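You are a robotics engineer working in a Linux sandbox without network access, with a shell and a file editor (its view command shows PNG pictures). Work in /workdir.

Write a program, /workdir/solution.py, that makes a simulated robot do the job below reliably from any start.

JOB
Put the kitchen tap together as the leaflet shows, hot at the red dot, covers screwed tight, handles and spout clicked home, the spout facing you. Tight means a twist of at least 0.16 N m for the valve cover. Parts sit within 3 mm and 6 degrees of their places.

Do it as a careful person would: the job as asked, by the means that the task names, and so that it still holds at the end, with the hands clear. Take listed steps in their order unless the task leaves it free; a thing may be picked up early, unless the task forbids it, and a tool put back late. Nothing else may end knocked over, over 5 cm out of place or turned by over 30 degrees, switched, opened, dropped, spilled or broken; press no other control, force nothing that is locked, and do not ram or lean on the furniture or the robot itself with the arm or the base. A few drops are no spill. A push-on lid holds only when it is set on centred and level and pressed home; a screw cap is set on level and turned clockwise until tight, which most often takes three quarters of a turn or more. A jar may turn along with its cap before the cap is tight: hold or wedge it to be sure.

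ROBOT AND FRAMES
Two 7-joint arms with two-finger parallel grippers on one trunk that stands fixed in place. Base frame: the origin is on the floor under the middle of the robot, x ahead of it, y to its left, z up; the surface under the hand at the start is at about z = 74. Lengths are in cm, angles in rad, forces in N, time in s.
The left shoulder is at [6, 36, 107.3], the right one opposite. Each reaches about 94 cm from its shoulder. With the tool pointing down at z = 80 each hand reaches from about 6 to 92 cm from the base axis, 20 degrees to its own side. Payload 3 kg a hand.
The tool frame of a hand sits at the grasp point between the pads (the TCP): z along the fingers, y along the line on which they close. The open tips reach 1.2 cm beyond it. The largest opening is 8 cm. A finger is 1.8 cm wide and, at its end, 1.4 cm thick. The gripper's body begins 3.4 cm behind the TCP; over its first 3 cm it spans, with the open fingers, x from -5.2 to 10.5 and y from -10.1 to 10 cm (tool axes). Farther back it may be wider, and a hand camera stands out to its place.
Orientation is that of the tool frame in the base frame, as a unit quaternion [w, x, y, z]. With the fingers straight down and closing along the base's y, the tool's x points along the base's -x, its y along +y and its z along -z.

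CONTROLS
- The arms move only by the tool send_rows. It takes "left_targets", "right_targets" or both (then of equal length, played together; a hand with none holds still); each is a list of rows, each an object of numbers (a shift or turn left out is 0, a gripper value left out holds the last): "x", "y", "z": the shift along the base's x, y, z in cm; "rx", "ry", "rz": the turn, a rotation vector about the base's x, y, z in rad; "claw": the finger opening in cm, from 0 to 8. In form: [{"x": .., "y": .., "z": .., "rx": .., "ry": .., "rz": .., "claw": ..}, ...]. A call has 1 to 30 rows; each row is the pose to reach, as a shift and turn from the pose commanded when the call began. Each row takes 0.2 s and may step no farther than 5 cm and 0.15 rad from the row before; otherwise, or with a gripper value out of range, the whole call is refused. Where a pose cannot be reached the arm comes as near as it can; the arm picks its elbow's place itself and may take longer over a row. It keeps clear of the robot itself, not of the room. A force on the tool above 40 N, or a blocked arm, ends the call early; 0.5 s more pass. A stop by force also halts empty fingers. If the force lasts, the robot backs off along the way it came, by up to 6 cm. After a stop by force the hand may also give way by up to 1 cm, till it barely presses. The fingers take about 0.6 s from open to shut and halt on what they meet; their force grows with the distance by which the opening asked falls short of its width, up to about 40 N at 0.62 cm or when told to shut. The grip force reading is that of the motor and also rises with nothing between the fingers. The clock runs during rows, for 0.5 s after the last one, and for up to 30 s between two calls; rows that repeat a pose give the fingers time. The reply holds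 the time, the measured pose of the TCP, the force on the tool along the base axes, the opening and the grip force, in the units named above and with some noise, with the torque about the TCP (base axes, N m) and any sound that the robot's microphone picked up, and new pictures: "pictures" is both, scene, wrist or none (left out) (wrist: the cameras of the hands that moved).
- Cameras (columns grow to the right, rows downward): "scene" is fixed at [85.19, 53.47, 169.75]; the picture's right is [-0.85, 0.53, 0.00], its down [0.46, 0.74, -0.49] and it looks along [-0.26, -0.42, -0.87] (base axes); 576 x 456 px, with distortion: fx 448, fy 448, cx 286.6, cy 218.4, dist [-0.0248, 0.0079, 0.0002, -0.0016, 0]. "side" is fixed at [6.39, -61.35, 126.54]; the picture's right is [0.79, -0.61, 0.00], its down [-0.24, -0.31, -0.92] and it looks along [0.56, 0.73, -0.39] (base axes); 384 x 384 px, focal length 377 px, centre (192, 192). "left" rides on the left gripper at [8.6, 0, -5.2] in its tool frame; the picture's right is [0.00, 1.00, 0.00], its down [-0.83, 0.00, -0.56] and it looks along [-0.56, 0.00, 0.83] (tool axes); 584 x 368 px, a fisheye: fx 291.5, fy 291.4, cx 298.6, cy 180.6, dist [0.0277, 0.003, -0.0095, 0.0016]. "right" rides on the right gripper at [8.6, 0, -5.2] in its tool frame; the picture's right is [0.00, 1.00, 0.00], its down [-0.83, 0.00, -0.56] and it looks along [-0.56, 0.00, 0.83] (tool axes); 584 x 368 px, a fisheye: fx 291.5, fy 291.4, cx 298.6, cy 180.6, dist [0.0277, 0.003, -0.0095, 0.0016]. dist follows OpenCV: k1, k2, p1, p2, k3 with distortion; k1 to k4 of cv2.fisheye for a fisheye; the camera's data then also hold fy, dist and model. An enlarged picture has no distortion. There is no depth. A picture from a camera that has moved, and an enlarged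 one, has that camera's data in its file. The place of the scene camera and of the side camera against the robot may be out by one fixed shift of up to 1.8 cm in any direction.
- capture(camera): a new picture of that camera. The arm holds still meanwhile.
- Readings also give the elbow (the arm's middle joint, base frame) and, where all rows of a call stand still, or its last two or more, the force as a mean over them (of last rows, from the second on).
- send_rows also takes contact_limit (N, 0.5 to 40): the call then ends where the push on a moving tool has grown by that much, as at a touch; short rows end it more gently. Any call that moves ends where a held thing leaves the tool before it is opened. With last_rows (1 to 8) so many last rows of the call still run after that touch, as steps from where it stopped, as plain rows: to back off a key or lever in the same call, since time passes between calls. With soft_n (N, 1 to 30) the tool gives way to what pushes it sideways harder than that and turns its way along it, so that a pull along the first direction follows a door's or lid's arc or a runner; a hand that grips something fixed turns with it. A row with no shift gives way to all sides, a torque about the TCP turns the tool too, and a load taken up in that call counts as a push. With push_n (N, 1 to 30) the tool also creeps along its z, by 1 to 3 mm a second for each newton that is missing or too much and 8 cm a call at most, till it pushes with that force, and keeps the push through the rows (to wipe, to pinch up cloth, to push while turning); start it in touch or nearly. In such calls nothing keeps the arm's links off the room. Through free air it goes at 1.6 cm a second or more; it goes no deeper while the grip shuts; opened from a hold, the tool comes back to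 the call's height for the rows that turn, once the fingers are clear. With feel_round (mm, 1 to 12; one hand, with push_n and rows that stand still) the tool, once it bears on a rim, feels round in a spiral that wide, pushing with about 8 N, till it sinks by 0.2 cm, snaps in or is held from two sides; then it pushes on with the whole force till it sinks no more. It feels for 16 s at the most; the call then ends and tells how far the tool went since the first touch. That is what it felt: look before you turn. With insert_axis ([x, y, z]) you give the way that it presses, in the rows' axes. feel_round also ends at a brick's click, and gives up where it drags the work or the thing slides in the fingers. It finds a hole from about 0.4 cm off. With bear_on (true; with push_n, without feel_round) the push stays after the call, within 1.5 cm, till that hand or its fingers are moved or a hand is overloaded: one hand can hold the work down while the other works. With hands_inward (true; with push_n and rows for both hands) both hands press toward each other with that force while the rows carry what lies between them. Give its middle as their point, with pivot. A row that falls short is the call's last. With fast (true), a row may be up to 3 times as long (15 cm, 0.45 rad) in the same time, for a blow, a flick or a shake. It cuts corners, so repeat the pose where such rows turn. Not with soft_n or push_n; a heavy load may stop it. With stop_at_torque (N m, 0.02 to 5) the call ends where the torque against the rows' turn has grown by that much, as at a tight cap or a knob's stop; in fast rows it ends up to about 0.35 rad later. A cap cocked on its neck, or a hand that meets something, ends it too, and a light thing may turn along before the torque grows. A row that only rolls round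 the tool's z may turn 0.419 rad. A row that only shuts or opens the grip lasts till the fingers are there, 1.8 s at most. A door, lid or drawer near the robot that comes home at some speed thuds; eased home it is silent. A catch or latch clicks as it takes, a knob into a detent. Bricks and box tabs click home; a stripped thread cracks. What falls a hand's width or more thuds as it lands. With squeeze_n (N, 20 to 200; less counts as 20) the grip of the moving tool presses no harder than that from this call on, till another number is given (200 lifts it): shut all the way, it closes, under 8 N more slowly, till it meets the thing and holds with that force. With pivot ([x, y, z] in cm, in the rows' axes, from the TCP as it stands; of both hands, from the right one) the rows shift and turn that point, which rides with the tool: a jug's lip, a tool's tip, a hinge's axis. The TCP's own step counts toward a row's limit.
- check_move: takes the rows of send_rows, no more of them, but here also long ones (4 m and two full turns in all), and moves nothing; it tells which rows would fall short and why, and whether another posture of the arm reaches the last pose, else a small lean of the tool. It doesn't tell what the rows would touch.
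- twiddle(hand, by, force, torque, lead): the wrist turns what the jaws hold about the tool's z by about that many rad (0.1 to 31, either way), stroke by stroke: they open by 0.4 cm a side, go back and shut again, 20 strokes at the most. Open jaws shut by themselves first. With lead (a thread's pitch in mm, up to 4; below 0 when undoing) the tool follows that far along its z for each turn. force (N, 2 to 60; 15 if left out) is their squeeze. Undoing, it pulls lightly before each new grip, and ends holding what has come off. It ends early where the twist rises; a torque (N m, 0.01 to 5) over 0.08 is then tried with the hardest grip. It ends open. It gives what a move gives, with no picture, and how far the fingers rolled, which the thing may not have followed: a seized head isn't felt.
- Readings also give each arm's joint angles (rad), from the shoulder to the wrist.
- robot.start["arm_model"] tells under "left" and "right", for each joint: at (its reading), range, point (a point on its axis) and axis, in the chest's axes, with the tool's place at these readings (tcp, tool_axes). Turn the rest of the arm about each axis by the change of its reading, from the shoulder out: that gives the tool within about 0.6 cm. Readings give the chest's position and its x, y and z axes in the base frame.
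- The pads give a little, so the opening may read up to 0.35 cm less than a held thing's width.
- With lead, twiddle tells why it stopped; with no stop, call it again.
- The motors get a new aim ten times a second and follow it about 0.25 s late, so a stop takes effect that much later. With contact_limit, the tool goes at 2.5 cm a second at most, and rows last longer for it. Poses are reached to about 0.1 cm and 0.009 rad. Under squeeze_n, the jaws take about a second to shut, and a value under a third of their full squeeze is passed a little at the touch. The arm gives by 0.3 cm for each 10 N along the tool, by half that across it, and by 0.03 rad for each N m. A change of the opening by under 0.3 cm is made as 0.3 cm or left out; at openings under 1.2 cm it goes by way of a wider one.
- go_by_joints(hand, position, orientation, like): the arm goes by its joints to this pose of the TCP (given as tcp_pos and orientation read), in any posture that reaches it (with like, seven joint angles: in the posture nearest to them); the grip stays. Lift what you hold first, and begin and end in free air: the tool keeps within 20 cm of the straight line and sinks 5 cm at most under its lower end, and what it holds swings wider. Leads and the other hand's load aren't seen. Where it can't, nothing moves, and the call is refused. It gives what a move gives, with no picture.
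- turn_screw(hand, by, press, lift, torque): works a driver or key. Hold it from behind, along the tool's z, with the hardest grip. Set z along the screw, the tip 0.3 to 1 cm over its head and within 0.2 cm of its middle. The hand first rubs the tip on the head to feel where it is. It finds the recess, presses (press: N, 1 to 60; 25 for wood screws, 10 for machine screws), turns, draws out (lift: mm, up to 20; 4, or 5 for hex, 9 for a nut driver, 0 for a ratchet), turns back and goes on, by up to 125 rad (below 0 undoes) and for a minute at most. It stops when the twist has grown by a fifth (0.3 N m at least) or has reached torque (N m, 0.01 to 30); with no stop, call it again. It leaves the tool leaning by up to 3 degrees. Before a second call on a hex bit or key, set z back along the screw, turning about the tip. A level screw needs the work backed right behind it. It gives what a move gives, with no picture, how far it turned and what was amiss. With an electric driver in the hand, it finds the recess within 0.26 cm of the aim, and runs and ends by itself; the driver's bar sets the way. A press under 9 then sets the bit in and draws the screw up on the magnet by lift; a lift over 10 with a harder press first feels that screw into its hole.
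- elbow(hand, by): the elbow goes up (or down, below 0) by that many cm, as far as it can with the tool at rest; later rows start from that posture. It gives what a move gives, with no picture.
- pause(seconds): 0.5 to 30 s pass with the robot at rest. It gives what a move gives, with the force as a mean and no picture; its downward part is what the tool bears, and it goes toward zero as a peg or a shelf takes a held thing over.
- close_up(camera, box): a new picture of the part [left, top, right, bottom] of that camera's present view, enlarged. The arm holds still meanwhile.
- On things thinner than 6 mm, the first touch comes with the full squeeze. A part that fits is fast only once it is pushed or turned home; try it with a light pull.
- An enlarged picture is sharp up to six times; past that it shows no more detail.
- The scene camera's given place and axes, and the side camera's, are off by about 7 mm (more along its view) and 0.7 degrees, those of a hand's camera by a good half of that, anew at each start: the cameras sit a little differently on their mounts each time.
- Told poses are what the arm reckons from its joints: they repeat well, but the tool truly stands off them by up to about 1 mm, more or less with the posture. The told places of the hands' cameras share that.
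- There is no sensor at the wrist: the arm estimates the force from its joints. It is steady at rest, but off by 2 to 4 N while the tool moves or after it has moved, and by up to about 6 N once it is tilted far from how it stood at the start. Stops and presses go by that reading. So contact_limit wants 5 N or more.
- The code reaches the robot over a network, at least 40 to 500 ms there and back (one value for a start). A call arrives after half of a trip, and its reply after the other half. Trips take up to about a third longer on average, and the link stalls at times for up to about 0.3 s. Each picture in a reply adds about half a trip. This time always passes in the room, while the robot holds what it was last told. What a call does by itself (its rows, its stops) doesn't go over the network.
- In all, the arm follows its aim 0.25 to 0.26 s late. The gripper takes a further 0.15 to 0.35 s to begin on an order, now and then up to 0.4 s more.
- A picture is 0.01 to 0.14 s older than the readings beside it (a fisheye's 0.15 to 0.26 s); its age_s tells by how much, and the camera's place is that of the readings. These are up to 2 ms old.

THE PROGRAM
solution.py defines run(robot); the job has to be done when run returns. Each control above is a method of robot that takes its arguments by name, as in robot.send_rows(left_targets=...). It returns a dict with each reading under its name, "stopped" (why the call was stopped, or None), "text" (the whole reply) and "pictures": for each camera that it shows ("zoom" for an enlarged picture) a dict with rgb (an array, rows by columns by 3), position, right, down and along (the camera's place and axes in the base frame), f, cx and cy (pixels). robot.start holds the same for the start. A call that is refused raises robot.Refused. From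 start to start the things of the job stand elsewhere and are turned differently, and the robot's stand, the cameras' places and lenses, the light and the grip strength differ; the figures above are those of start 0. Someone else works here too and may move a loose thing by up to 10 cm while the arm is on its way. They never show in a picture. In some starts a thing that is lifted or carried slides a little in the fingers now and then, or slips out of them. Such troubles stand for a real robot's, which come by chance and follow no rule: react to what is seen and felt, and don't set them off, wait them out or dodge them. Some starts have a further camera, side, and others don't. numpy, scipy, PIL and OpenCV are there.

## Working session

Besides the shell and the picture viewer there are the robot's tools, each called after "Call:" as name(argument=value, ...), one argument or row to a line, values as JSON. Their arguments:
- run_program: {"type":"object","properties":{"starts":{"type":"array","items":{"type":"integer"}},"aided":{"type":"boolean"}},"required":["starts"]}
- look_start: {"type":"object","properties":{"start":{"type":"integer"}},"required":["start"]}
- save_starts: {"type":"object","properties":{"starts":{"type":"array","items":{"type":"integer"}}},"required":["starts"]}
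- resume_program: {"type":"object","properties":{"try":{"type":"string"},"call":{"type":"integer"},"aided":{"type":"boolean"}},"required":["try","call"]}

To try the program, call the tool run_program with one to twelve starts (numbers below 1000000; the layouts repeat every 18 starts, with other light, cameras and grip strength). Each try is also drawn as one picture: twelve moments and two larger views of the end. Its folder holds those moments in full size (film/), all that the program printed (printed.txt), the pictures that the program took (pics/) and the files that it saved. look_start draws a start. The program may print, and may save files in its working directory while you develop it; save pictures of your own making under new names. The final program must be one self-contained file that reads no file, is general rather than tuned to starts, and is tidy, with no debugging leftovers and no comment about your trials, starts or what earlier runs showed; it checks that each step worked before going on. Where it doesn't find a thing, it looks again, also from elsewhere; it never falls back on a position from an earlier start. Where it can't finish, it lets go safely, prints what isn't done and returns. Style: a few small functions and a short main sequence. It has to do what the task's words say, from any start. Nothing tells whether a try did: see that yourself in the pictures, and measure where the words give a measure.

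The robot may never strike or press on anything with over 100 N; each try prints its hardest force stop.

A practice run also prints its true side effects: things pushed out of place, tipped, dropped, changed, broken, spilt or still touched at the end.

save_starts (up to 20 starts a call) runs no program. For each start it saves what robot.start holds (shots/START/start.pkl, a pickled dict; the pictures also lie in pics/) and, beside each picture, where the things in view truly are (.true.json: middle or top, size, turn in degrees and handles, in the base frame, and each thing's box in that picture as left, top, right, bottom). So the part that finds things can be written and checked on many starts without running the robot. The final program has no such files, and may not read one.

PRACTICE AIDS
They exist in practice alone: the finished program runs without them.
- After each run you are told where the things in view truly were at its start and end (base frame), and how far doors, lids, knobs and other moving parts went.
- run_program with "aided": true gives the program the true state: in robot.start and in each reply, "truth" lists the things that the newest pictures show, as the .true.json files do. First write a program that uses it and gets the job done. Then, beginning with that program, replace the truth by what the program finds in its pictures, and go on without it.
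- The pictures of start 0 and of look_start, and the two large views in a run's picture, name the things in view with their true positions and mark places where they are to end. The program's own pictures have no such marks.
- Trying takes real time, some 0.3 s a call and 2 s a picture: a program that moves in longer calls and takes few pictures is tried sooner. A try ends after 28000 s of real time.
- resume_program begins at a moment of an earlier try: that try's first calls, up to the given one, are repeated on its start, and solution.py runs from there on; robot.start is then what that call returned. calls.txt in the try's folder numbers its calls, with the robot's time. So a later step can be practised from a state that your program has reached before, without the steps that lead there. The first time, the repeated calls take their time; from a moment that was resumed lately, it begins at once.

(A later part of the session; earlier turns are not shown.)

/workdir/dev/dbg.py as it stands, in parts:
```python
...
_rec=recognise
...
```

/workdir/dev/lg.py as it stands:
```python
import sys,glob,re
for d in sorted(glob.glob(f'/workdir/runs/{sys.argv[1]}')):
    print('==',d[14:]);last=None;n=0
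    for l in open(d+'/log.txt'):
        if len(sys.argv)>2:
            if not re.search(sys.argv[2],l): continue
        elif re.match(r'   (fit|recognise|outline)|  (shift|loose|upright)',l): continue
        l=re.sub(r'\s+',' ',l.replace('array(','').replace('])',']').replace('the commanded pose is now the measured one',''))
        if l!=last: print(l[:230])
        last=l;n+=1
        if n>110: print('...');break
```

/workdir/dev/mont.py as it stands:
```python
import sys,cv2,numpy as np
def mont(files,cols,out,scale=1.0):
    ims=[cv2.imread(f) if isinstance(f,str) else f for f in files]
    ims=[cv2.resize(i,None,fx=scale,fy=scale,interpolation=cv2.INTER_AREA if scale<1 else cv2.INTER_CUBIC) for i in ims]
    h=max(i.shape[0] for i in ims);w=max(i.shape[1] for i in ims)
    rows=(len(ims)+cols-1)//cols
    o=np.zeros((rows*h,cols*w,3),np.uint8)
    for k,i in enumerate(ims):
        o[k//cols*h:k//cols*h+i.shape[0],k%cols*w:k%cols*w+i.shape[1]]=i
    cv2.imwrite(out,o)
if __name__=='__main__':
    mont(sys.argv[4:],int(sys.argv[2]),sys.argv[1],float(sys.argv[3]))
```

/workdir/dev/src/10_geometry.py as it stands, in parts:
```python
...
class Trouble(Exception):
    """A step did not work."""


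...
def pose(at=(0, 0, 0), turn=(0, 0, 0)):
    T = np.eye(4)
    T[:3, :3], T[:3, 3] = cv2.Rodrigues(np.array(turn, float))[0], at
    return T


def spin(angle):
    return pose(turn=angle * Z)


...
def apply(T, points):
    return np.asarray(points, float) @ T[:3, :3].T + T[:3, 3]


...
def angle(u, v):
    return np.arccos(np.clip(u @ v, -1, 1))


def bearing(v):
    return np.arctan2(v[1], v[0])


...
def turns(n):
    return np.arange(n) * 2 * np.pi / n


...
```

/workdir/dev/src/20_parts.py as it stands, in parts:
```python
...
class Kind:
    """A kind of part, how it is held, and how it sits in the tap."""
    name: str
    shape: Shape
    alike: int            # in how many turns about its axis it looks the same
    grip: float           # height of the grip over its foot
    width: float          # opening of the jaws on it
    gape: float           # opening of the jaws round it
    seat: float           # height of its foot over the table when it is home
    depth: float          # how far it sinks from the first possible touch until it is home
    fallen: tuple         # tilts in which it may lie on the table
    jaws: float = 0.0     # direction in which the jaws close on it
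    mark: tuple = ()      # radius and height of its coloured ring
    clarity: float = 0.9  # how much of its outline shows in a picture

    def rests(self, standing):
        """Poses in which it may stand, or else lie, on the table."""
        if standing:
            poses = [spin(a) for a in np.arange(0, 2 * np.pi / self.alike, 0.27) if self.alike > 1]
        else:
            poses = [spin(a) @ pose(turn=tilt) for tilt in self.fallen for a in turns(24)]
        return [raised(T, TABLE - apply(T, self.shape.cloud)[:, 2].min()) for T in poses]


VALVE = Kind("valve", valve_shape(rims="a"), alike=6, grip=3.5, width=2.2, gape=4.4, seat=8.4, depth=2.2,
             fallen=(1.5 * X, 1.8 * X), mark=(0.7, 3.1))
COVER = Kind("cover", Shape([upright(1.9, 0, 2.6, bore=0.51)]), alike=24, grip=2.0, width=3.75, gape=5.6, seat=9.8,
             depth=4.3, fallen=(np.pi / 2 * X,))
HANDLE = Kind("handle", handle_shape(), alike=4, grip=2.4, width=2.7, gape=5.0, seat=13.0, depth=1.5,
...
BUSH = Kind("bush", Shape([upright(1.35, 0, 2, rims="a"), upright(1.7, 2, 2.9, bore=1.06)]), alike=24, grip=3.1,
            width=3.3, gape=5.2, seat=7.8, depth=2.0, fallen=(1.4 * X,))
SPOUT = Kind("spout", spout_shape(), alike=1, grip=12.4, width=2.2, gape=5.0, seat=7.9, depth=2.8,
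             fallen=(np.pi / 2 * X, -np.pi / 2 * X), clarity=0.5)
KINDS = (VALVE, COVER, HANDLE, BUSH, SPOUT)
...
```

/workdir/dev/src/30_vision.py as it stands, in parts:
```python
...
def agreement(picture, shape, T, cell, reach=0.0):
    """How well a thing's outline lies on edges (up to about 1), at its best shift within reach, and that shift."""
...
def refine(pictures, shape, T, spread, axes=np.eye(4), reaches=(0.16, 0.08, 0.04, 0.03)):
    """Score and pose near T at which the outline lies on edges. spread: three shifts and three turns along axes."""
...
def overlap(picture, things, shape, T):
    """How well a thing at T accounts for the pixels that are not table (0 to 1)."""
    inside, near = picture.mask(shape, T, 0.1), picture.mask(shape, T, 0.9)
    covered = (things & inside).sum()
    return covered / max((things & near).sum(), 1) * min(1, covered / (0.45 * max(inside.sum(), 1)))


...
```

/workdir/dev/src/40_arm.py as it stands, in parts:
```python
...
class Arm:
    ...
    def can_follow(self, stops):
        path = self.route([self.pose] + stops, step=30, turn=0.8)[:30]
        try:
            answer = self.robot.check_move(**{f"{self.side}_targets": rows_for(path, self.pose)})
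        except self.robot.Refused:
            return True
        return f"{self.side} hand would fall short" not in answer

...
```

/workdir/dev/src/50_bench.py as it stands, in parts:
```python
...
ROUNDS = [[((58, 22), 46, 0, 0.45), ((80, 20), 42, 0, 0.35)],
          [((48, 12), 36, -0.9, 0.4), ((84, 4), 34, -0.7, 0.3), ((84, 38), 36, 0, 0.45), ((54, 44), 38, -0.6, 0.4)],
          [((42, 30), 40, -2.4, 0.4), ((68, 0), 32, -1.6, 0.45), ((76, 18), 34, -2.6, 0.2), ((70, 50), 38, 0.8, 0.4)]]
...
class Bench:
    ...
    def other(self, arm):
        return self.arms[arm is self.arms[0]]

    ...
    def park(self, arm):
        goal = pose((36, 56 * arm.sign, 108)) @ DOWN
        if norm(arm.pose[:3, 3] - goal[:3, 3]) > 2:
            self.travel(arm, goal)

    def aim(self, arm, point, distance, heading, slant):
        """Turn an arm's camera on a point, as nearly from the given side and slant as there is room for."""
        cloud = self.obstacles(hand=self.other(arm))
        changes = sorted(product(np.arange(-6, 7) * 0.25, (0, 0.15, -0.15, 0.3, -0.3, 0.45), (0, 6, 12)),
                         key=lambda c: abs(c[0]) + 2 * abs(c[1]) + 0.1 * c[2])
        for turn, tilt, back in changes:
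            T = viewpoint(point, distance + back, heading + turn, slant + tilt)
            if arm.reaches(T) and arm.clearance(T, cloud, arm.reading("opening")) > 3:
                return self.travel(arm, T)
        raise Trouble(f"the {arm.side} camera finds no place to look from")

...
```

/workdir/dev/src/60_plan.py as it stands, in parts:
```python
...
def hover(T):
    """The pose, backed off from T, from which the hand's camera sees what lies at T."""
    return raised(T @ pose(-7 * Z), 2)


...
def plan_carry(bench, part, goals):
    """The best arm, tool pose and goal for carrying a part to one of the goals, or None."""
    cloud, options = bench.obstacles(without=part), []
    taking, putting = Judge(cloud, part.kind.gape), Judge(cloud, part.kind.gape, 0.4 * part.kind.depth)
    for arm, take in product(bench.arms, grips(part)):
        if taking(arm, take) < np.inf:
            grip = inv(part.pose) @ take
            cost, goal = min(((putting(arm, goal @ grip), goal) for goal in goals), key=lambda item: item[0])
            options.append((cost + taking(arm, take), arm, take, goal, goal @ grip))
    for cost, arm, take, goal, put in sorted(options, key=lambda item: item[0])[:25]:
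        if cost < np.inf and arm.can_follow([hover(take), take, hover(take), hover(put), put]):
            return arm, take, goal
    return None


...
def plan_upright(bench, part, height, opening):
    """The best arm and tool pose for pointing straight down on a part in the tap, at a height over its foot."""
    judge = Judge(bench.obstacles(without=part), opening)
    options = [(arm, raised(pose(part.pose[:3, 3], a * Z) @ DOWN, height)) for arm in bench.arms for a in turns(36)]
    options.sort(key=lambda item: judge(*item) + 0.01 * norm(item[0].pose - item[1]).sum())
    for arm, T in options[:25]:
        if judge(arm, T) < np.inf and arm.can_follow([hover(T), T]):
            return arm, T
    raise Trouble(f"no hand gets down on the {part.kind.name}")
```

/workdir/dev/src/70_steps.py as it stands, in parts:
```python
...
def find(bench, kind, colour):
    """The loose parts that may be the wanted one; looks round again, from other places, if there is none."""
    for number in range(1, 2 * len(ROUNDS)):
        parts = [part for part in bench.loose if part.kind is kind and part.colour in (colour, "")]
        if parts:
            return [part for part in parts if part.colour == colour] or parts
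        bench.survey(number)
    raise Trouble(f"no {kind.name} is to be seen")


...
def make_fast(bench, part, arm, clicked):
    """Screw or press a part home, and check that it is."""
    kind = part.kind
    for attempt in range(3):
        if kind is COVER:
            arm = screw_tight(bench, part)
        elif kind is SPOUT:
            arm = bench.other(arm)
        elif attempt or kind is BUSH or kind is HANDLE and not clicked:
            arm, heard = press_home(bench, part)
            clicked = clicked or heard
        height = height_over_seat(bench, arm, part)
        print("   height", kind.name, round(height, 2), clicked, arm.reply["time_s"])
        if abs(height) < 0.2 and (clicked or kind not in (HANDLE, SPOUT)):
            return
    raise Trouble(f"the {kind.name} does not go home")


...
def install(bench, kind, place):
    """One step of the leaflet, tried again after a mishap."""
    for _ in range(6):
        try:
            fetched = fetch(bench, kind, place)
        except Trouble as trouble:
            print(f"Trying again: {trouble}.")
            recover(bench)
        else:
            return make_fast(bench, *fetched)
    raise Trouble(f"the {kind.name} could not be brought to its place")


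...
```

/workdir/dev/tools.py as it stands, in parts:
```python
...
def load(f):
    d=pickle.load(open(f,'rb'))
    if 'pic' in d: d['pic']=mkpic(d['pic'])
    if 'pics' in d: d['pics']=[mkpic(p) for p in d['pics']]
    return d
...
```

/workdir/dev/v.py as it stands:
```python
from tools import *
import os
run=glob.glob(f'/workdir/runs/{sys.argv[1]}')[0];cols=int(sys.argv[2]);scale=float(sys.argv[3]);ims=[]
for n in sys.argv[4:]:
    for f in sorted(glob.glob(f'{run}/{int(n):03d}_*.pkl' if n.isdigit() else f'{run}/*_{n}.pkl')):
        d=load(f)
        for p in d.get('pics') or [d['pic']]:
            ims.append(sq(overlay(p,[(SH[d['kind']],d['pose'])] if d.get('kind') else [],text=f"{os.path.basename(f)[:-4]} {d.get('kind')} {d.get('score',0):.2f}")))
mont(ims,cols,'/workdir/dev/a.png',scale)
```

View /workdir/start0/pics/000_scene.png

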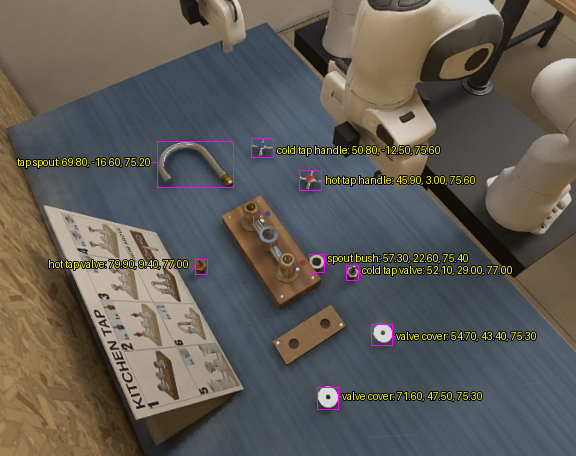

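```bash
cd /workdir/dev; python3 lg.py '014_start2' | head -40; python3 v.py 014_start2 3 .9 58 62 72; ls ../runs/014_start2 | head -100 | tr '\n' ' '
```

```text
== 014_start2
SURVEY 0 
PLAN valve hot [64.73 27.69 74. 0. -5.23] ('left', [64.73, 27.69, 77.5 , -0. , -0. , 0. , -0.61], [64.57, 6.44, 85.9 , -0. , -0. , 0. , -1.57]) cpu 0.9 
 picked 2.18 [0.03 0.01 3.51] [-0. -0. -1.] 
 # 76 send_rows 131.8 ['heard: thud', 'STOP stopped in row 6 (left hand): the held thing left the tool; '] 
Trying again: the left arm did not get there (stopped in row 6 (left hand): the held thing left the tool; ). 
SURVEY 1 
SURVEY 2 
SURVEY 3 
SURVEY 4 
SURVEY 5 
Trying again: no valve is to be seen. 
SURVEY 1 
SURVEY 2 
SURVEY 3 
SURVEY 4 
SURVEY 5 
Trying again: no valve is to be seen. 
SURVEY 1 
SURVEY 2 
SURVEY 3 
SURVEY 4 
SURVEY 5 
Trying again: no valve is to be seen. 
SURVEY 1 
SURVEY 2 
SURVEY 3 
SURVEY 4 
SURVEY 5 
Trying again: no valve is to be seen. 
SURVEY 1 
SURVEY 2 
SURVEY 3 
SURVEY 4 
SURVEY 5 
Trying again: no valve is to be seen. 
Stopped: the valve could not be brought to its place. Not done: hot valve, cold valve, hot cover, cold cover, hot handle, cold handle, middle bush, middle spout 
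cpu 156 
001_fit.pkl 002_fit.pkl 003_fit.pkl 004_fit.pkl 005_fit.pkl 006_fit.pkl 007_fit.pkl 008_fit.pkl 009_fit.pkl 010_fit.pkl 011_fit.pkl 012_fit.pkl 013_fit.pkl 014_fit.pkl 015_fit.pkl 016_fit.pkl 017_fit.pkl 018_fit.pkl 019_fit.pkl 020_fit.pkl 021_fit.pkl 022_fit.pkl 023_fit.pkl 024_fit.pkl 025_fit.pkl 026_fit.pkl 027_fit.pkl 028_fit.pkl 029_fit.pkl 030_fit.pkl 031_fit.pkl 032_fit.pkl 033_fit.pkl 034_fit.pkl 035_fit.pkl 036_fit.pkl 037_fit.pkl 038_fit.pkl 039_fit.pkl 040_fit.pkl 041_fit.pkl 042_fit.pkl 043_rec.pkl 044_rec.pkl 045_rec.pkl 046_rec.pkl 047_rec.pkl 048_rec.pkl 049_rec.pkl 050_rec.pkl 051_rec.pkl 052_state.pkl 053_fit.pkl 054_fit.pkl 055_rec.pkl 056_rec.pkl 057_rec.pkl 058_rec.pkl 059_rec.pkl 060_rec.pkl 061_rec.pkl 062_rec.pkl 063_state.pkl 064_rec.pkl 065_rec.pkl 066_rec.pkl 067_rec.pkl 068_rec.pkl 069_rec.pkl 070_state.pkl 071_rec.pkl 072_rec.pkl 073_rec.pkl 074_rec.pkl 075_rec.pkl 076_rec.pkl 077_state.pkl 078_rec.pkl 079_rec.pkl 080_rec.pkl 081_rec.pkl 082_rec.pkl 083_rec.pkl 084_state.pkl 085_rec.pkl 086_rec.pkl 087_rec.pkl 088_rec.pkl 089_rec.pkl 090_rec.pkl 091_state.pkl 092_rec.pkl 093_rec.pkl 094_rec.pkl 095_rec.pkl 096_rec.pkl 097_rec.pkl 098_state.pkl 099_rec.pkl 100_rec.pkl 
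```

View /workdir/dev/a.png

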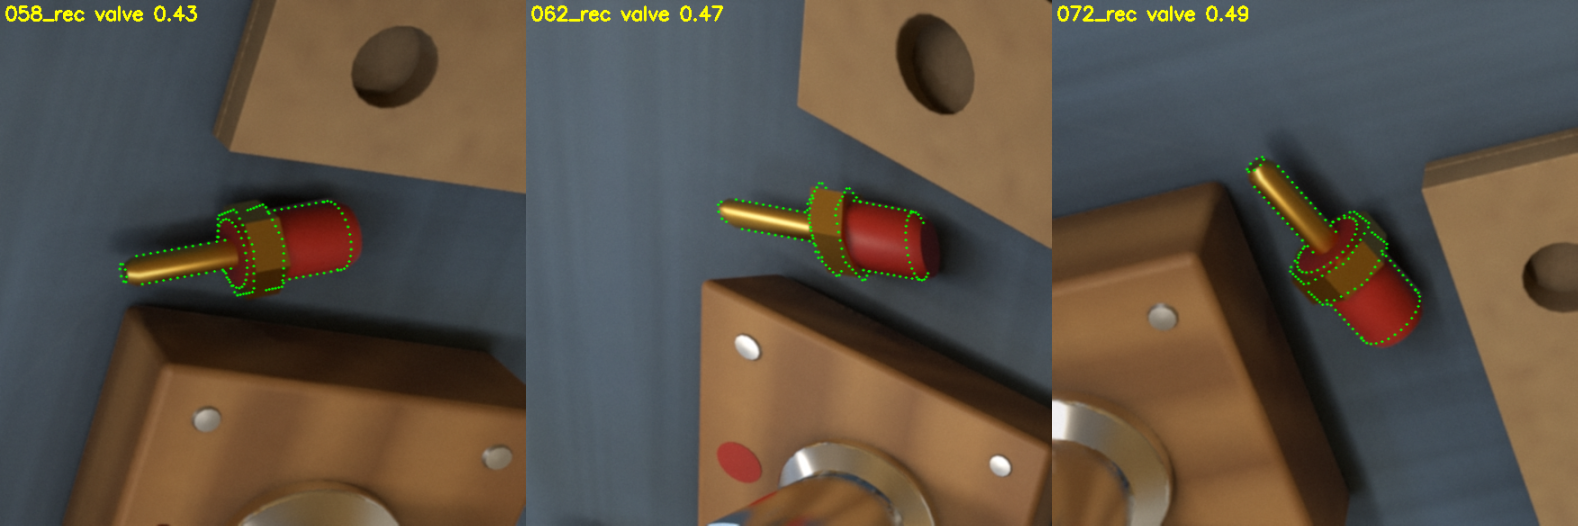

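```bash
cd /workdir/dev; cat > t1.py <<'E'
from tools import *
pics=[]
for n in (58,62,72):
    d=load(f'/workdir/runs/014_start2/{n:03d}_rec.pkl');p=d['pic'];T=d['pose'];pics.append(p)
    print(n,agreement(p,VALVE.shape,T,.035)[0],overlap(p,d['things'],VALVE.shape,T),T[:3,3],T[:3,2])
ax=pose(turn=bearing(T[:3,2])*Z)
for roll in (0,.26,.52,.78):
    s,U=refine(pics,VALVE.shape,T@spin(roll),(.3,.3,.3,.2,.2,.1),ax)
    print(roll,s,U[:3,3],U[:3,2],U[:3,0],np.degrees(angle(U[:3,2],Z)),apply(U,VALVE.shape.cloud)[:,2].min())
E
python3 t1.py
```

```text
58 0.46920546954905795 0.8240537775829314 [64.087 15.195 74.926] [-0.95  -0.305  0.071]
62 0.4519298726168968 0.9386295180722891 [63.99  15.171 74.926] [-0.948 -0.311  0.071]
72 0.49971674932428056 0.8754328732747805 [64.162 15.18  74.926] [-0.949 -0.307  0.071]
0 0.45715853642855425 [64.077 15.205 74.957] [-0.948 -0.309  0.076] [ 0.31  -0.951  0.002] 85.61520637064244 74.03229920954027
0.26 0.5845257010056844 [64.093 15.201 74.933] [-0.948 -0.308  0.077] [ 0.305 -0.813  0.496] 85.5791690858256 74.02191693707464
0.52 0.581611461430381 [64.094 15.201 74.927] [-0.948 -0.308  0.078] [ 0.305 -0.812  0.498] 85.51857378491438 74.01853486839889
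0.78 0.5821909565706705 [64.094 15.202 74.918] [-0.948 -0.309  0.079] [ 0.306 -0.81   0.5  ] 85.45196772216532 74.01336048148137
```

```bash
cd /workdir/dev; python3 - <<'E'
import re
def sub(f,a,b):
    s=open('src/'+f).read();assert s.count(a)==1,(f,a,s.count(a));open('src/'+f,'w').write(s.replace(a,b))
sub('20_parts.py','fallen: tuple         # tilts in which it may lie on the table','fallen: tuple         # tilts and rolls in which it may lie on the table')
sub('20_parts.py','poses = [spin(a) @ pose(turn=tilt) for tilt in self.fallen for a in turns(24)]','poses = [spin(a) @ pose(turn=tilt * X) @ spin(roll) for tilt, roll in self.fallen for a in turns(24)]')
sub('20_parts.py','seat=8.4, depth=2.2,\n             fallen=(1.5 * X, 1.8 * X)','seat=8.47, depth=2.13,\n             fallen=((1.49, np.pi / 6), (1.82, 0))')
sub('20_parts.py','fallen=(np.pi / 2 * X,))','fallen=((np.pi / 2, 0),))')
sub('20_parts.py','fallen=(1.4 * X,))','fallen=((1.4, 0),))')
sub('20_parts.py','fallen=(np.pi / 2 * X, -np.pi / 2 * X)','fallen=((np.pi / 2, 0), (-np.pi / 2, 0))')
sub('50_bench.py','    def aim(self, arm, point','''    def can_follow(self, arm, stops):
        self.park(self.other(arm))
        return arm.can_follow(stops)

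    def aim(self, arm, point''')
sub('60_plan.py','arm.can_follow([hover(take)','bench.can_follow(arm, [hover(take)')
sub('60_plan.py','arm.can_follow([hover(T), T])','bench.can_follow(arm, [hover(T), T])')
sub('10_geometry.py','''    """A step did not work."""
''','''    """A step did not work, but may do so at another try."""


class Missing(Exception):
    """A thing that the job needs is nowhere to be seen."""
''')
sub('70_steps.py','''    for number in range(1, 2 * len(ROUNDS)):
        parts''','''    for number in range(1, len(ROUNDS) + 2):
        parts''')
sub('70_steps.py','raise Trouble(f"no {kind.name} is to be seen")','raise Missing(f"no {kind.name} is to be seen")')
sub('70_steps.py','''    except Trouble as trouble:
        print(f"Stopped''','''    except (Trouble, Missing) as trouble:
        print(f"Stopped''')
sub('70_steps.py','abs(height) < 0.2 and','abs(height) < 0.25 and')
E
grep -n "VALVE.seat" src/*.py; sed -n 70,80p ../runs/014_start2/calls.txt | cut -c1-200; python3 build.py dbg.py
```

```text
src/70_steps.py:68:    shape, height = {VALVE: (POST, 0), COVER: (VALVE_HEAD, VALVE.seat), HANDLE: (STEM, VALVE.seat),
70 120.3 s close_up
71 123.4 s send_rows
72 123.6 s close_up
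73 126.9 s send_rows
74 128.2 s send_rows
75 130.1 s send_rows
76 131.8 s send_rows
77 133.3 s send_rows
78 135.2 s send_rows
79 135.4 s capture
80 135.8 s close_up
```

Call:
run_program(
  starts=[1,2,3,4,5,6],
)

```text
start 1: the program ran to its end; ended at 806 s after 305 calls; force stops 0; side effects: none; picture: runs/015_start1/film.png
truly, at the start (base frame, cm): hot tap valve middle [73.8, 22.3, 77.0], turned -110.0 degrees; cold tap valve middle [51.4, 28.0, 77.0], turned -1.0 degrees; spout bush middle [81.5, 7.4, 75.4], turned 56.0 degrees; valve cover middle [84.8, 21.4, 75.3], turned -34.0 degrees; hot tap handle middle [54.6, -28.9, 75.6], turned 47.0 degrees; valve cover middle [69.1, 27.9, 75.3], turned -12.0 degrees; cold tap handle middle [53.0, -41.9, 75.6], turned 65.0 degrees; tap spout middle [75.2, -31.8, 75.2], turned -126.0 degrees
truly, at the end (base frame, cm): hot tap valve middle [69.5, 1.5, 85.5], turned -146.0 degrees; cold tap valve middle [69.5, -13.5, 85.5], turned 49.0 degrees; spout bush middle [69.5, -6.0, 83.2], turned 29.0 degrees; valve cover middle [69.5, -13.5, 85.1], turned -70.0 degrees; hot tap handle middle [69.5, 1.5, 88.6], turned -1.0 degrees; valve cover middle [69.5, 1.5, 85.1], turned -36.0 degrees; cold tap handle middle [69.5, -13.5, 88.6], turned 89.0 degrees; tap spout middle [75.2, -31.8, 75.2], turned -126.0 degrees
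Trying again: the handle is not where it was.
Trying again: the handle does not sit well in the jaws.
Stopped: the left arm did not get there (out of reach). Not done: middle bush, middle spout

start 2: the program ran to its end; ended at 683 s after 274 calls; force stops 0; side effects: none; picture: runs/015_start2/film.png
truly, at the start (base frame, cm): hot tap valve middle [64.7, 27.8, 77.0], turned 25.0 degrees; cold tap valve middle [78.5, 32.6, 77.0], turned 9.0 degrees; spout bush middle [53.2, -3.2, 75.4], turned -38.0 degrees; valve cover middle [70.9, 29.8, 75.3], turned -96.0 degrees; hot tap handle middle [51.0, -13.8, 75.6], turned 95.0 degrees; valve cover middle [57.6, 38.2, 75.3], turned 79.0 degrees; cold tap handle middle [46.8, -24.9, 75.6], turned 66.0 degrees; tap spout middle [72.8, -31.3, 75.2], turned -125.0 degrees; tap leaflet middle [89.3, 5.1, 87.3], turned -94.0 degrees
truly, at the end (base frame, cm): hot tap valve middle [64.5, 6.5, 85.5], turned -30.0 degrees; cold tap valve middle [64.5, -8.4, 85.5], turned -29.0 degrees; spout bush middle [64.6, -1.0, 83.3], turned -23.0 degrees; valve cover middle [64.5, -8.5, 85.1], turned -122.0 degrees; hot tap handle middle [64.5, 6.5, 88.6], turned 91.0 degrees; valve cover middle [64.5, 6.5, 85.1], turned 51.0 degrees; cold tap handle middle [64.5, -8.4, 88.6], turned 90.0 degrees; tap spout middle [58.5, -1.0, 91.9], turned -90.0 degrees
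The tap is together.

start 3: the program ran to its end; ended at 931 s after 360 calls; force stops 0; side effects: none; picture: runs/015_start3/film.png
truly, at the start (base frame, cm): hot tap valve middle [54.3, 22.9, 77.0], turned -173.0 degrees; cold tap valve middle [85.6, 39.5, 77.0], turned -60.0 degrees; spout bush middle [76.8, 1.1, 75.4], turned 126.0 degrees; valve cover middle [66.8, 37.0, 75.3], turned 18.0 degrees; hot tap handle middle [58.1, -15.2, 75.6], turned 84.0 degrees; valve cover middle [52.8, 32.0, 75.3], turned -119.0 degrees; cold tap handle middle [41.5, -7.8, 75.6], turned -30.0 degrees; tap spout middle [77.1, -25.2, 75.2], turned -118.0 degrees; tap leaflet middle [93.0, 14.5, 87.3], turned -86.0 degrees
truly, at the end (base frame, cm): hot tap valve middle [64.5, 11.5, 85.5], turned 151.0 degrees; cold tap valve middle [64.5, -3.5, 85.5], turned -93.0 degrees; spout bush middle [64.6, 4.0, 83.3], turned -147.0 degrees; valve cover middle [64.5, 11.5, 85.1], turned 10.0 degrees; hot tap handle middle [64.5, 11.5, 88.6], turned 91.0 degrees; valve cover middle [64.5, -3.5, 85.1], turned -150.0 degrees; cold tap handle middle [64.5, -3.5, 88.6], turned 4.0 degrees; tap spout middle [58.5, 4.0, 91.9], turned -90.0 degrees
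Trying again: the handle is not where it was.
Trying again: the right arm did not get there (out of reach).
Stopped: no spout is to be seen. Not done: middle spout

start 4: the program ran to its end; ended at 245 s after 132 calls; force stops 0; side effects: none; picture: runs/015_start4/film.png
truly, at the start (base frame, cm): hot tap valve middle [86.1, -15.3, 77.0], turned 139.0 degrees; cold tap valve middle [84.6, -4.3, 77.0], turned 180.0 degrees; spout bush middle [55.5, -6.2, 75.4], turned -160.0 degrees; valve cover middle [81.1, 25.4, 75.3], turned 35.0 degrees; hot tap handle middle [56.1, -19.7, 75.6], turned -100.0 degrees; valve cover middle [71.6, 23.6, 75.3], turned 119.0 degrees; cold tap handle middle [51.0, -38.0, 75.6], turned 77.0 degrees; tap spout middle [84.3, -33.0, 75.2], turned -126.0 degrees
truly, at the end (base frame, cm): hot tap valve middle [86.1, -15.3, 77.0], turned 139.0 degrees; cold tap valve middle [84.6, -4.3, 77.0], turned 180.0 degrees; spout bush middle [55.5, -6.2, 75.4], turned -160.0 degrees; valve cover middle [81.1, 25.4, 75.3], turned 35.0 degrees; hot tap handle middle [56.1, -19.7, 75.6], turned -100.0 degrees; valve cover middle [71.6, 23.6, 75.3], turned 119.0 degrees; cold tap handle middle [51.0, -38.0, 75.6], turned 77.0 degrees; tap spout middle [84.3, -33.0, 75.2], turned -126.0 degrees
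Stopped: no valve is to be seen. Not done: hot valve, cold valve, hot cover, cold cover, hot handle, cold handle, middle bush, middle spout

start 5: the program ran to its end; ended at 515 s after 276 calls; force stops 0; side effects: none; picture: runs/015_start5/film.png
truly, at the start (base frame, cm): hot tap valve middle [64.0, 13.6, 77.0], turned -170.0 degrees; cold tap valve middle [64.3, 2.6, 77.0], turned 85.0 degrees; spout bush middle [57.7, -10.9, 75.4], turned -105.0 degrees; valve cover middle [91.4, 26.7, 75.3], turned -160.0 degrees; hot tap handle middle [59.5, -19.7, 75.6], turned -93.0 degrees; valve cover middle [68.4, 35.2, 75.3], turned 111.0 degrees; cold tap handle middle [63.1, -29.9, 75.6], turned 43.0 degrees; tap spout middle [79.9, -31.5, 75.2], turned -129.0 degrees
truly, at the end (base frame, cm): hot tap valve middle [55.2, 14.9, 77.1], turned 121.0 degrees; cold tap valve middle [64.3, 2.6, 77.0], turned 85.0 degrees; spout bush middle [57.7, -10.9, 75.4], turned -105.0 degrees; valve cover middle [91.4, 26.7, 75.3], turned -160.0 degrees; hot tap handle middle [59.5, -19.7, 75.6], turned -93.0 degrees; valve cover middle [68.4, 35.2, 75.3], turned 111.0 degrees; cold tap handle middle [63.1, -29.9, 75.6], turned 43.0 degrees; tap spout middle [79.9, -31.5, 75.2], turned -129.0 degrees
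Trying again: no way is found to bring the valve to its place.
Trying again: no way is found to bring the valve to its place.
Trying again: no way is found to bring the valve to its place.
Trying again: no way is found to bring the valve to its place.
Trying again: no way is found to bring the valve to its place.
Trying again: no way is found to bring the valve to its place.
Stopped: the valve could not be brought to its place. Not done: hot valve, cold valve, hot cover, cold cover, hot handle, cold handle, middle bush, middle spout

start 6: the program ran to its end; ended at 488 s after 284 calls; force stops 0; side effects: none; picture: runs/015_start6/film.png
truly, at the start (base frame, cm): hot tap valve middle [80.2, 18.2, 77.0], turned 54.0 degrees; cold tap valve middle [49.8, 30.3, 77.0], turned 89.0 degrees; spout bush middle [64.5, 27.3, 75.4], turned 70.0 degrees; valve cover middle [78.4, 32.1, 75.3], turned -23.0 degrees; hot tap handle middle [59.8, -15.8, 75.6], turned 75.0 degrees; valve cover middle [63.1, 39.5, 75.3], turned -31.0 degrees; cold tap handle middle [71.1, -23.2, 75.6], turned -177.0 degrees; tap spout middle [83.5, -23.6, 75.2], turned -129.0 degrees
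truly, at the end (base frame, cm): hot tap valve middle [74.5, 11.5, 85.5], turned 91.0 degrees; cold tap valve middle [57.5, 26.3, 75.2], turned -24.0 degrees; spout bush middle [64.5, 27.3, 75.4], turned 70.0 degrees; valve cover middle [78.4, 32.1, 75.3], turned -23.0 degrees; hot tap handle middle [59.8, -15.8, 75.6], turned 75.0 degrees; valve cover middle [63.1, 39.5, 75.3], turned -31.0 degrees; cold tap handle middle [71.1, -23.2, 75.6], turned -177.0 degrees; tap spout middle [83.5, -23.6, 75.2], turned -129.0 degrees
Trying again: the left arm did not get there (stopped in row 5 (left hand): the held thing left the tool; the commanded pose is now the measured one).
Trying again: no hand can take the valve where it is.
Trying again: no hand can take the valve where it is.
Stopped: no valve is to be seen. Not done: cold valve, hot cover, cold cover, hot handle, cold handle, middle bush, middle spout
```

```bash
cd /workdir/dev; python3 lg.py '015_start[13]' | cut -c1-200
```

```text
== 015_start1
SURVEY 0 
PLAN valve hot [73.83 22.32 74. 0. 40.13] ('left', [73.83, 22.32, 77.5 , -0. , -0. , 0. , -0.87], [69.55, 1.54, 85.97, -0. , 0. , 0. , -1.57]) cpu 0.6 
 picked 2.18 [-0.03 -0.01 3.5 ] [ 0. 0. -1.] 
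 load 2.18 [0.19 0.03 3.47] [-0.01 0. -1. ] 
 push 8 left 1.86 off [0.03 0.09] F [-1.1, 2.1, 1.3] stopped in row 15 
 # 82 send_rows 164.8 ['the left tool went since the first touch: [0.04, 0.03, -0.02]', 'stopped in row 2 (left hand): it sank and bears again, or is held from two sides; ', 'STOP stopped in row 2 (le
 height valve 0.11 False 168.9 
SURVEY 1 
PLAN valve cold [51.49 27.99 74. 0. 28.91] ('right', [51.49, 27.99, 77.5 , 0.15, -0.09, 0. , 1.03], [ 69.55, -13.46, 85.97, 0.17, -0. , 0. , 1.57]) cpu 1.0 
 picked 2.18 [0.6 0.01 3.5 ] [-0.17 -0. -0.98] 
 load 2.18 [0.73 0.01 3.33] [-0.15 -0. -0.99] 
 push 8 left 0.14 off [ 0.03 -0.17] F [-0.6, -3.3, 0.7] stopped in row 30 
 height valve 0.11 False 243.0 
PLAN cover [69.17 27.94 74. 0. -1.14] ('left', [69.17, 27.94, 76. , -0. , -0. , 0. , -0.81], [69.55, 1.54, 85.8 , -0. , -0. , 0. , -1.31]) cpu 2.2 
 picked 3.78 [ 0.02 -0. 1.99] [ 0. 0. -1.] 
 load 3.78 [0.08 0.03 1.97] [ 0. 0. -1.] 
 push 8 left 0.83 off [0.04 0.05] F [0.2, 0.4, 0.1] stopped in row 27 
 # 148 twiddle 362.8 ['fingers rolled: 18.675', 'strokes: 7'] 
 # 149 twiddle 386.6 ['fingers rolled: 0.262', 'strokes: 2', 'stopped: the twist at the wrist rose to the torque asked for'] 
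 height cover 0.03 False 390.5 
PLAN cover [84.87 21.39 74. 0. -0.01] ('left', [84.87, 21.39, 76. , -0.05, -0.17, 0. , -0.26], [ 69.55, -13.46, 85.8 , -0.12, -0.12, 0. , -0.79]) cpu 1.2 
 picked 3.73 [0.37 0. 1.93] [-0.18 -0. -0.98] 
 load 3.73 [0.39 0. 1.93] [-0.18 -0. -0.98] 
 push 8 left 0.77 off [0.02 0.01] F [-0.6, 1.1, 1.1] stopped in row 28 
 # 177 twiddle 514.4 ['fingers rolled: 18.675', 'strokes: 7'] 
 # 178 twiddle 536.6 ['fingers rolled: 0.017', 'strokes: 2', 'stopped: the twist at the wrist rose to the torque asked for'] 
 height cover 0.03 False 540.0 
PLAN handle hot [ 54.63 -28.93 74. 0. 47.19] ('right', [ 54.63, -28.93, 76.4 , 0. , 0. , -0. , 1.61], [69.55, 1.54, 89.4 , 0. , -0. , 0. , 0.79]) cpu 0.7 
Trying again: the handle is not where it was. 
PLAN handle hot [ 61.54 -25.28 74. 0. 44.48] ('right', [ 61.54, -25.28, 76.4 , 0. , -0. , 0. , 1.56], [69.55, 1.54, 89.4 , 0. , -0. , 0. , 0.79]) cpu 0.7 
 picked 2.7 [-0.02 0.01 2.4 ] [-0. -0. -1.] 
Trying again: the handle does not sit well in the jaws. 
 load 2.7 [0.03 0.01 2.4 ] [ 0.03 0. -1. ] 
 push 6 left 0.06 off [-0.02 0.03] F [-0.4, -0.4, 0.5] stopped in row 19 
PLAN handle hot [52. 0. 74. 0. 30.] ('right', [52. , 0. , 76.4 , 0. , -0. , 0. , 1.31], [69.55, 1.54, 89.4 , 0. , -0. , 0. , 0.79]) cpu 0.9 
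 picked 2.72 [0.07 0. 2.38] [ 0. -0. -1.] 
 load 2.72 [0.11 0.04 2.25] [ 0.1 -0.01 -1. ] 
 push 8 left 0.4 off [0.01 0.01] F [-0.7, -0.7, 1.7] stopped in row 25 
 # 229 send_rows 627.9 ['heard: snap'] 
 push 30 left 0.16 off [-0.02 -0.05] F [-4.6, -1.9, 4.5] stopped in row 22 
 height handle 0.07 True 633.0 
PLAN handle cold [ 53.01 -41.89 74. 0. 62.74] ('right', [ 53.01, -41.89, 76.4 , 0. , -0. , 0. , 0.31], [ 69.55, -13.46, 89.4 , 0. , -0. , 0. , 0.79]) cpu 0.4 
 picked 2.7 [-0.03 -0. 2.4 ] [ 0.01 0. -1. ] 
 load 2.7 [-0.31 -0.03 2.32] [ 0.2 0. -0.98] 
 push 8 left 1.66 off [0.05 0.04] F [0.3, -0.3, -0.6] stopped in row 13 
 # 249 send_rows 667.1 ['the right tool went since the first touch: [0.12, 0.04, -1.01]', 'stopped in row 2 (right hand): it sank and bears again, or is held from two sides; ', 'STOP stopped in row 2 
 push 30 left 0.47 off [0.14 0.07] F [0.1, 0.0, 1.8] stopped in row 20 
 push 7 left 0.14 off [0.04 0.04] F [-2.0, -1.9, 1.3] 
 # 258 send_rows 694.7 ['heard: snap'] 
 push 30 left 0.02 off [0.08 0.02] F [-0.2, 0.1, 3.1] stopped in row 21 
 height handle 0.02 True 696.9 
PLAN bush [81.54 7.39 74. 0. 1.47] None cpu 1.1 
PLAN bush [81.54 7.39 74. 0. 1.47] ('left', [81.54, 7.39, 77.1 , -0.04, -0.17, 0. , -0.24], [63.99, 29.98, 77.1 , -0.12, -0.12, 0. , -0.79]) cpu 0.9 
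 picked 3.26 [0.56 0.01 3.04] [-0.17 -0. -0.98] 
 load 3.26 [0.57 0.03 3.01] [-0.17 -0.01 -0.98] 
 push 6 left 0.03 off [ 0.12 -0.03] F [-0.4, 1.1, 1.3] stopped in row 20 
PLAN bush [ 63.99 29.98 74. 0. -30. ] ('left', [63.99, 29.98, 77.1 , -0. , -0. , 0. , -0.79], [69.55, -5.96, 84.9 , -0. , -0. , 0. , -0.79]) cpu 1.9 
 picked 3.26 [-0. -0.01 3.09] [ 0. 0. -1.] 
 load 3.26 [0.01 0.01 3.05] [ 0. 0. -1.] 
 push 8 left 1.98 off [0.06 0.03] F [-1.0, 0.0, -0.9] stopped in row 15 
 # 295 send_rows 775.5 ['the left tool went since the first touch: [-0.16, -0.09, -0.58]', 'stopped in row 2 (left hand): it sank and bears again, or is held from two sides; ', 'STOP stopped in row 2 
 push 7 left 1.42 off [ 0.01 -0.04] F [0.0, 2.2, 1.6] stopped in row 18 
 push 30 left 0.02 off [ 0.13 -0.06] F [-5.9, 6.8, 30.1] 
Stopped: the left arm did not get there (out of reach). Not done: middle bush, middle spout 
cpu 39 
== 015_start3
SURVEY 0 
PLAN valve hot [54.29 22.92 74. 0. 37.68] ('left', [54.29, 22.92, 77.5 , -0. , -0. , 0. , -0.91], [64.5 , 11.53, 85.97, -0. , -0. , 0. , -1.57]) cpu 1.0 
 picked 2.18 [-0.01 -0.02 3.52] [ 0. 0. -1.] 
 load 2.18 [0.13 0.01 3.45] [-0. 0.01 -1. ] 
 push 8 left 0.02 off [-0. 0.07] F [0.6, 1.6, 0.4] stopped in row 30 
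 height valve 0.17 False 150.1 
PLAN valve cold [85.56 39.6 74. 0. 30.33] ('left', [85.56, 39.6 , 77.5 , -0.3 , -0.18, 0. , -1.04], [64.53, -3.47, 85.97, -0.35, -0. , 0. , -1.57]) cpu 0.2 
 picked 2.18 [1.24 0.01 3.28] [-0.34 -0. -0.94] 
 load 2.18 [1.39 0.01 3.09] [-0.35 0.01 -0.94] 
 push 8 left 2.23 off [0.08 0.02] F [2.9, 0.3, -0.9] stopped in row 12 
 # 101 send_rows 184.0 ['the left tool went since the first touch: [-0.01, 0.15, -2.11]', 'stopped in row 2 (left hand): it sank and bears again, or is held from two sides; ', 'STOP stopped in row 2 (
 height valve 0.01 False 187.6 
PLAN cover [66.77 37.07 74. 0. 0.41] ('left', [66.77, 37.07, 76. , -0. , -0. , 0. , -0.78], [64.5 , 11.53, 85.8 , -0. , -0. , 0. , -1.04]) cpu 2.9 
 picked 3.77 [ 0.02 -0.01 1.98] [-0. 0.01 -1. ] 
 load 3.77 [0.13 0.07 1.97] [-0. 0.01 -1. ] 
 push 8 left 0.56 off [0.04 0.04] F [2.6, 0.9, 0.9] stopped in row 28 
 # 129 twiddle 300.4 ['fingers rolled: 18.85', 'strokes: 7'] 
 # 130 twiddle 338.3 ['fingers rolled: 3.281', 'strokes: 4', 'stopped: the twist at the wrist rose to the torque asked for'] 
 height cover 0.04 False 341.4 
SURVEY 1 
PLAN cover [52.82 31.99 74. 0. -0.17] ('left', [52.82, 31.99, 76. , -0. , -0. , 0. , -0.79], [64.53, -3.47, 85.8 , -0. , -0. , 0. , -1.31]) cpu 3.1 
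 picked 3.65 [ 0.04 -0.01 2.04] [-0. 0. -1.] 
 load 3.65 [0.08 0.02 2.02] [ 0. 0.01 -1. ] 
 push 8 left 0.47 off [-0.04 -0.04] F [0.5, 0.9, -0.1] stopped in row 29 
 # 176 twiddle 484.5 ['fingers rolled: 18.675', 'strokes: 7'] 
 # 177 twiddle 558.7 ['fingers rolled: 8.866', 'strokes: 7', 'stopped: the twist at the wrist rose to the torque asked for'] 
 height cover 0.07 False 561.7 
PLAN handle hot [ 58.27 -15.24 74. 0. -5.79] ('right', [ 58.27, -15.24, 76.4 , 0. , -0. , 0. , 0.68], [64.5 , 11.53, 89.4 , 0. , -0. , 0. , 0.79]) cpu 1.0 
 picked 2.71 [-0.02 0. 2.42] [ 0. -0. -1.] 
 load 2.71 [0.09 0.02 2.31] [ 0.01 -0.01 -1. ] 
 push 8 left 0.22 off [0.07 0.02] F [0.3, 0.9, 1.3] stopped in row 27 
 # 199 send_rows 605.9 ['heard: snap'] 
 push 30 left 0.06 off [0.03 0.11] F [-0.4, -1.5, -0.4] stopped in row 22 
 height handle 0.1 True 609.7 
PLAN handle cold [41.64 -7.86 74. 0. 60.31] ('right', [41.64, -7.86, 76.4 , 0. , 0. , -0. , 1.84], [64.53, -3.47, 89.4 , 0. , -0. , 0. , 0.79]) cpu 0.9 
Trying again: the handle is not where it was. 
PLAN handle cold [ 46.55 -12.65 74. 0. 62.83] ('left', [ 46.55, -12.65, 76.4 , -0. , -0. , 0. , -1.26], [64.53, -3.47, 89.4 , -0. , -0. , 0. , -0.78]) cpu 0.7 
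 picked 2.69 [-0.02 -0.01 2.41] [-0. 0.01 -1. ] 
 load 2.69 [-0.42 -0.01 2.38] [ 0.17 0. -0.99] 
 push 8 left 1.54 off [ 0.06 -0.02] F [2.0, 0.6, 1.1] stopped in row 14 
 # 232 send_rows 661.2 ['the left tool went since the first touch: [0.13, -0.16, -1.33]', 'stopped in row 2 (left hand): it sank and bears again, or is held from two sides; ', 'STOP stopped in row 2 (
 # 233 send_rows 666.1 ['heard: snap'] 
 push 30 left -0.05 off [ 0.03 -0.07] F [-0.9, 1.0, 2.1] stopped in row 21 
 height handle 0.04 True 670.0 
PLAN bush [76.87 1.11 74. 0. -0. ] ('left', [76.87, 1.11, 77.1 , -0. , 0. , 0. , -2.36], [64.51, 4.03, 84.9 , -0. , -0. , 0. , -0.78]) cpu 2.9 
 picked 3.26 [-0.03 0.01 3.14] [ 0. -0. -1.] 
 load 3.26 [-0.06 0.05 3.12] [ 0. -0. -1.] 
 push 8 left 1.68 off [ 0.03 -0.04] F [1.4, 1.7, -0.7] stopped in row 16 
 # 253 send_rows 714.4 ['the left tool went since the first touch: [0.05, 0.09, -1.28]', 'stopped in row 2 (left hand): it sank and bears again, or is held from two sides; ', 'STOP stopped in row 2 (l
 push 7 left 0.33 off [0.01 0.02] F [1.7, 4.0, 2.3] stopped in row 25 
 push 30 left -0.07 off [ 0.06 -0.05] F [1.2, 3.1, 5.0] stopped in row 22 
 height bush 0.09 False 738.0 
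PLAN spout [ 69.48 -16.16 75.25 90. -170.29] ('right', [ 71.57, -28.39, 75.64, 0.69, 0.12, -0. , -1.4 ], [64.51, 3.64, 94.3 , 0.87, 0. , -0. , 1.57]) cpu 0.2 
 picked 2.16 [9.22 0.02 8.28] [-0.77 -0. -0.64] 
 load 2.16 [9.19 0.04 8.19] [-0.78 -0.01 -0.62] 
 push 8 left 0.19 off [-0. 0.04] F [2.5, 1.2, 1.2] stopped in row 30 
 # 286 send_rows 790.2 ['heard: snap'] 
 push 30 left -0.69 off [-0.11 0.01] F [-2.8, 2.5, 22.2] 
Trying again: the right arm did not get there (out of reach). 
SURVEY 1 
SURVEY 2 
SURVEY 3 
SURVEY 4 
Stopped: no spout is to be seen. Not done: middle spout 
cpu 46 
```

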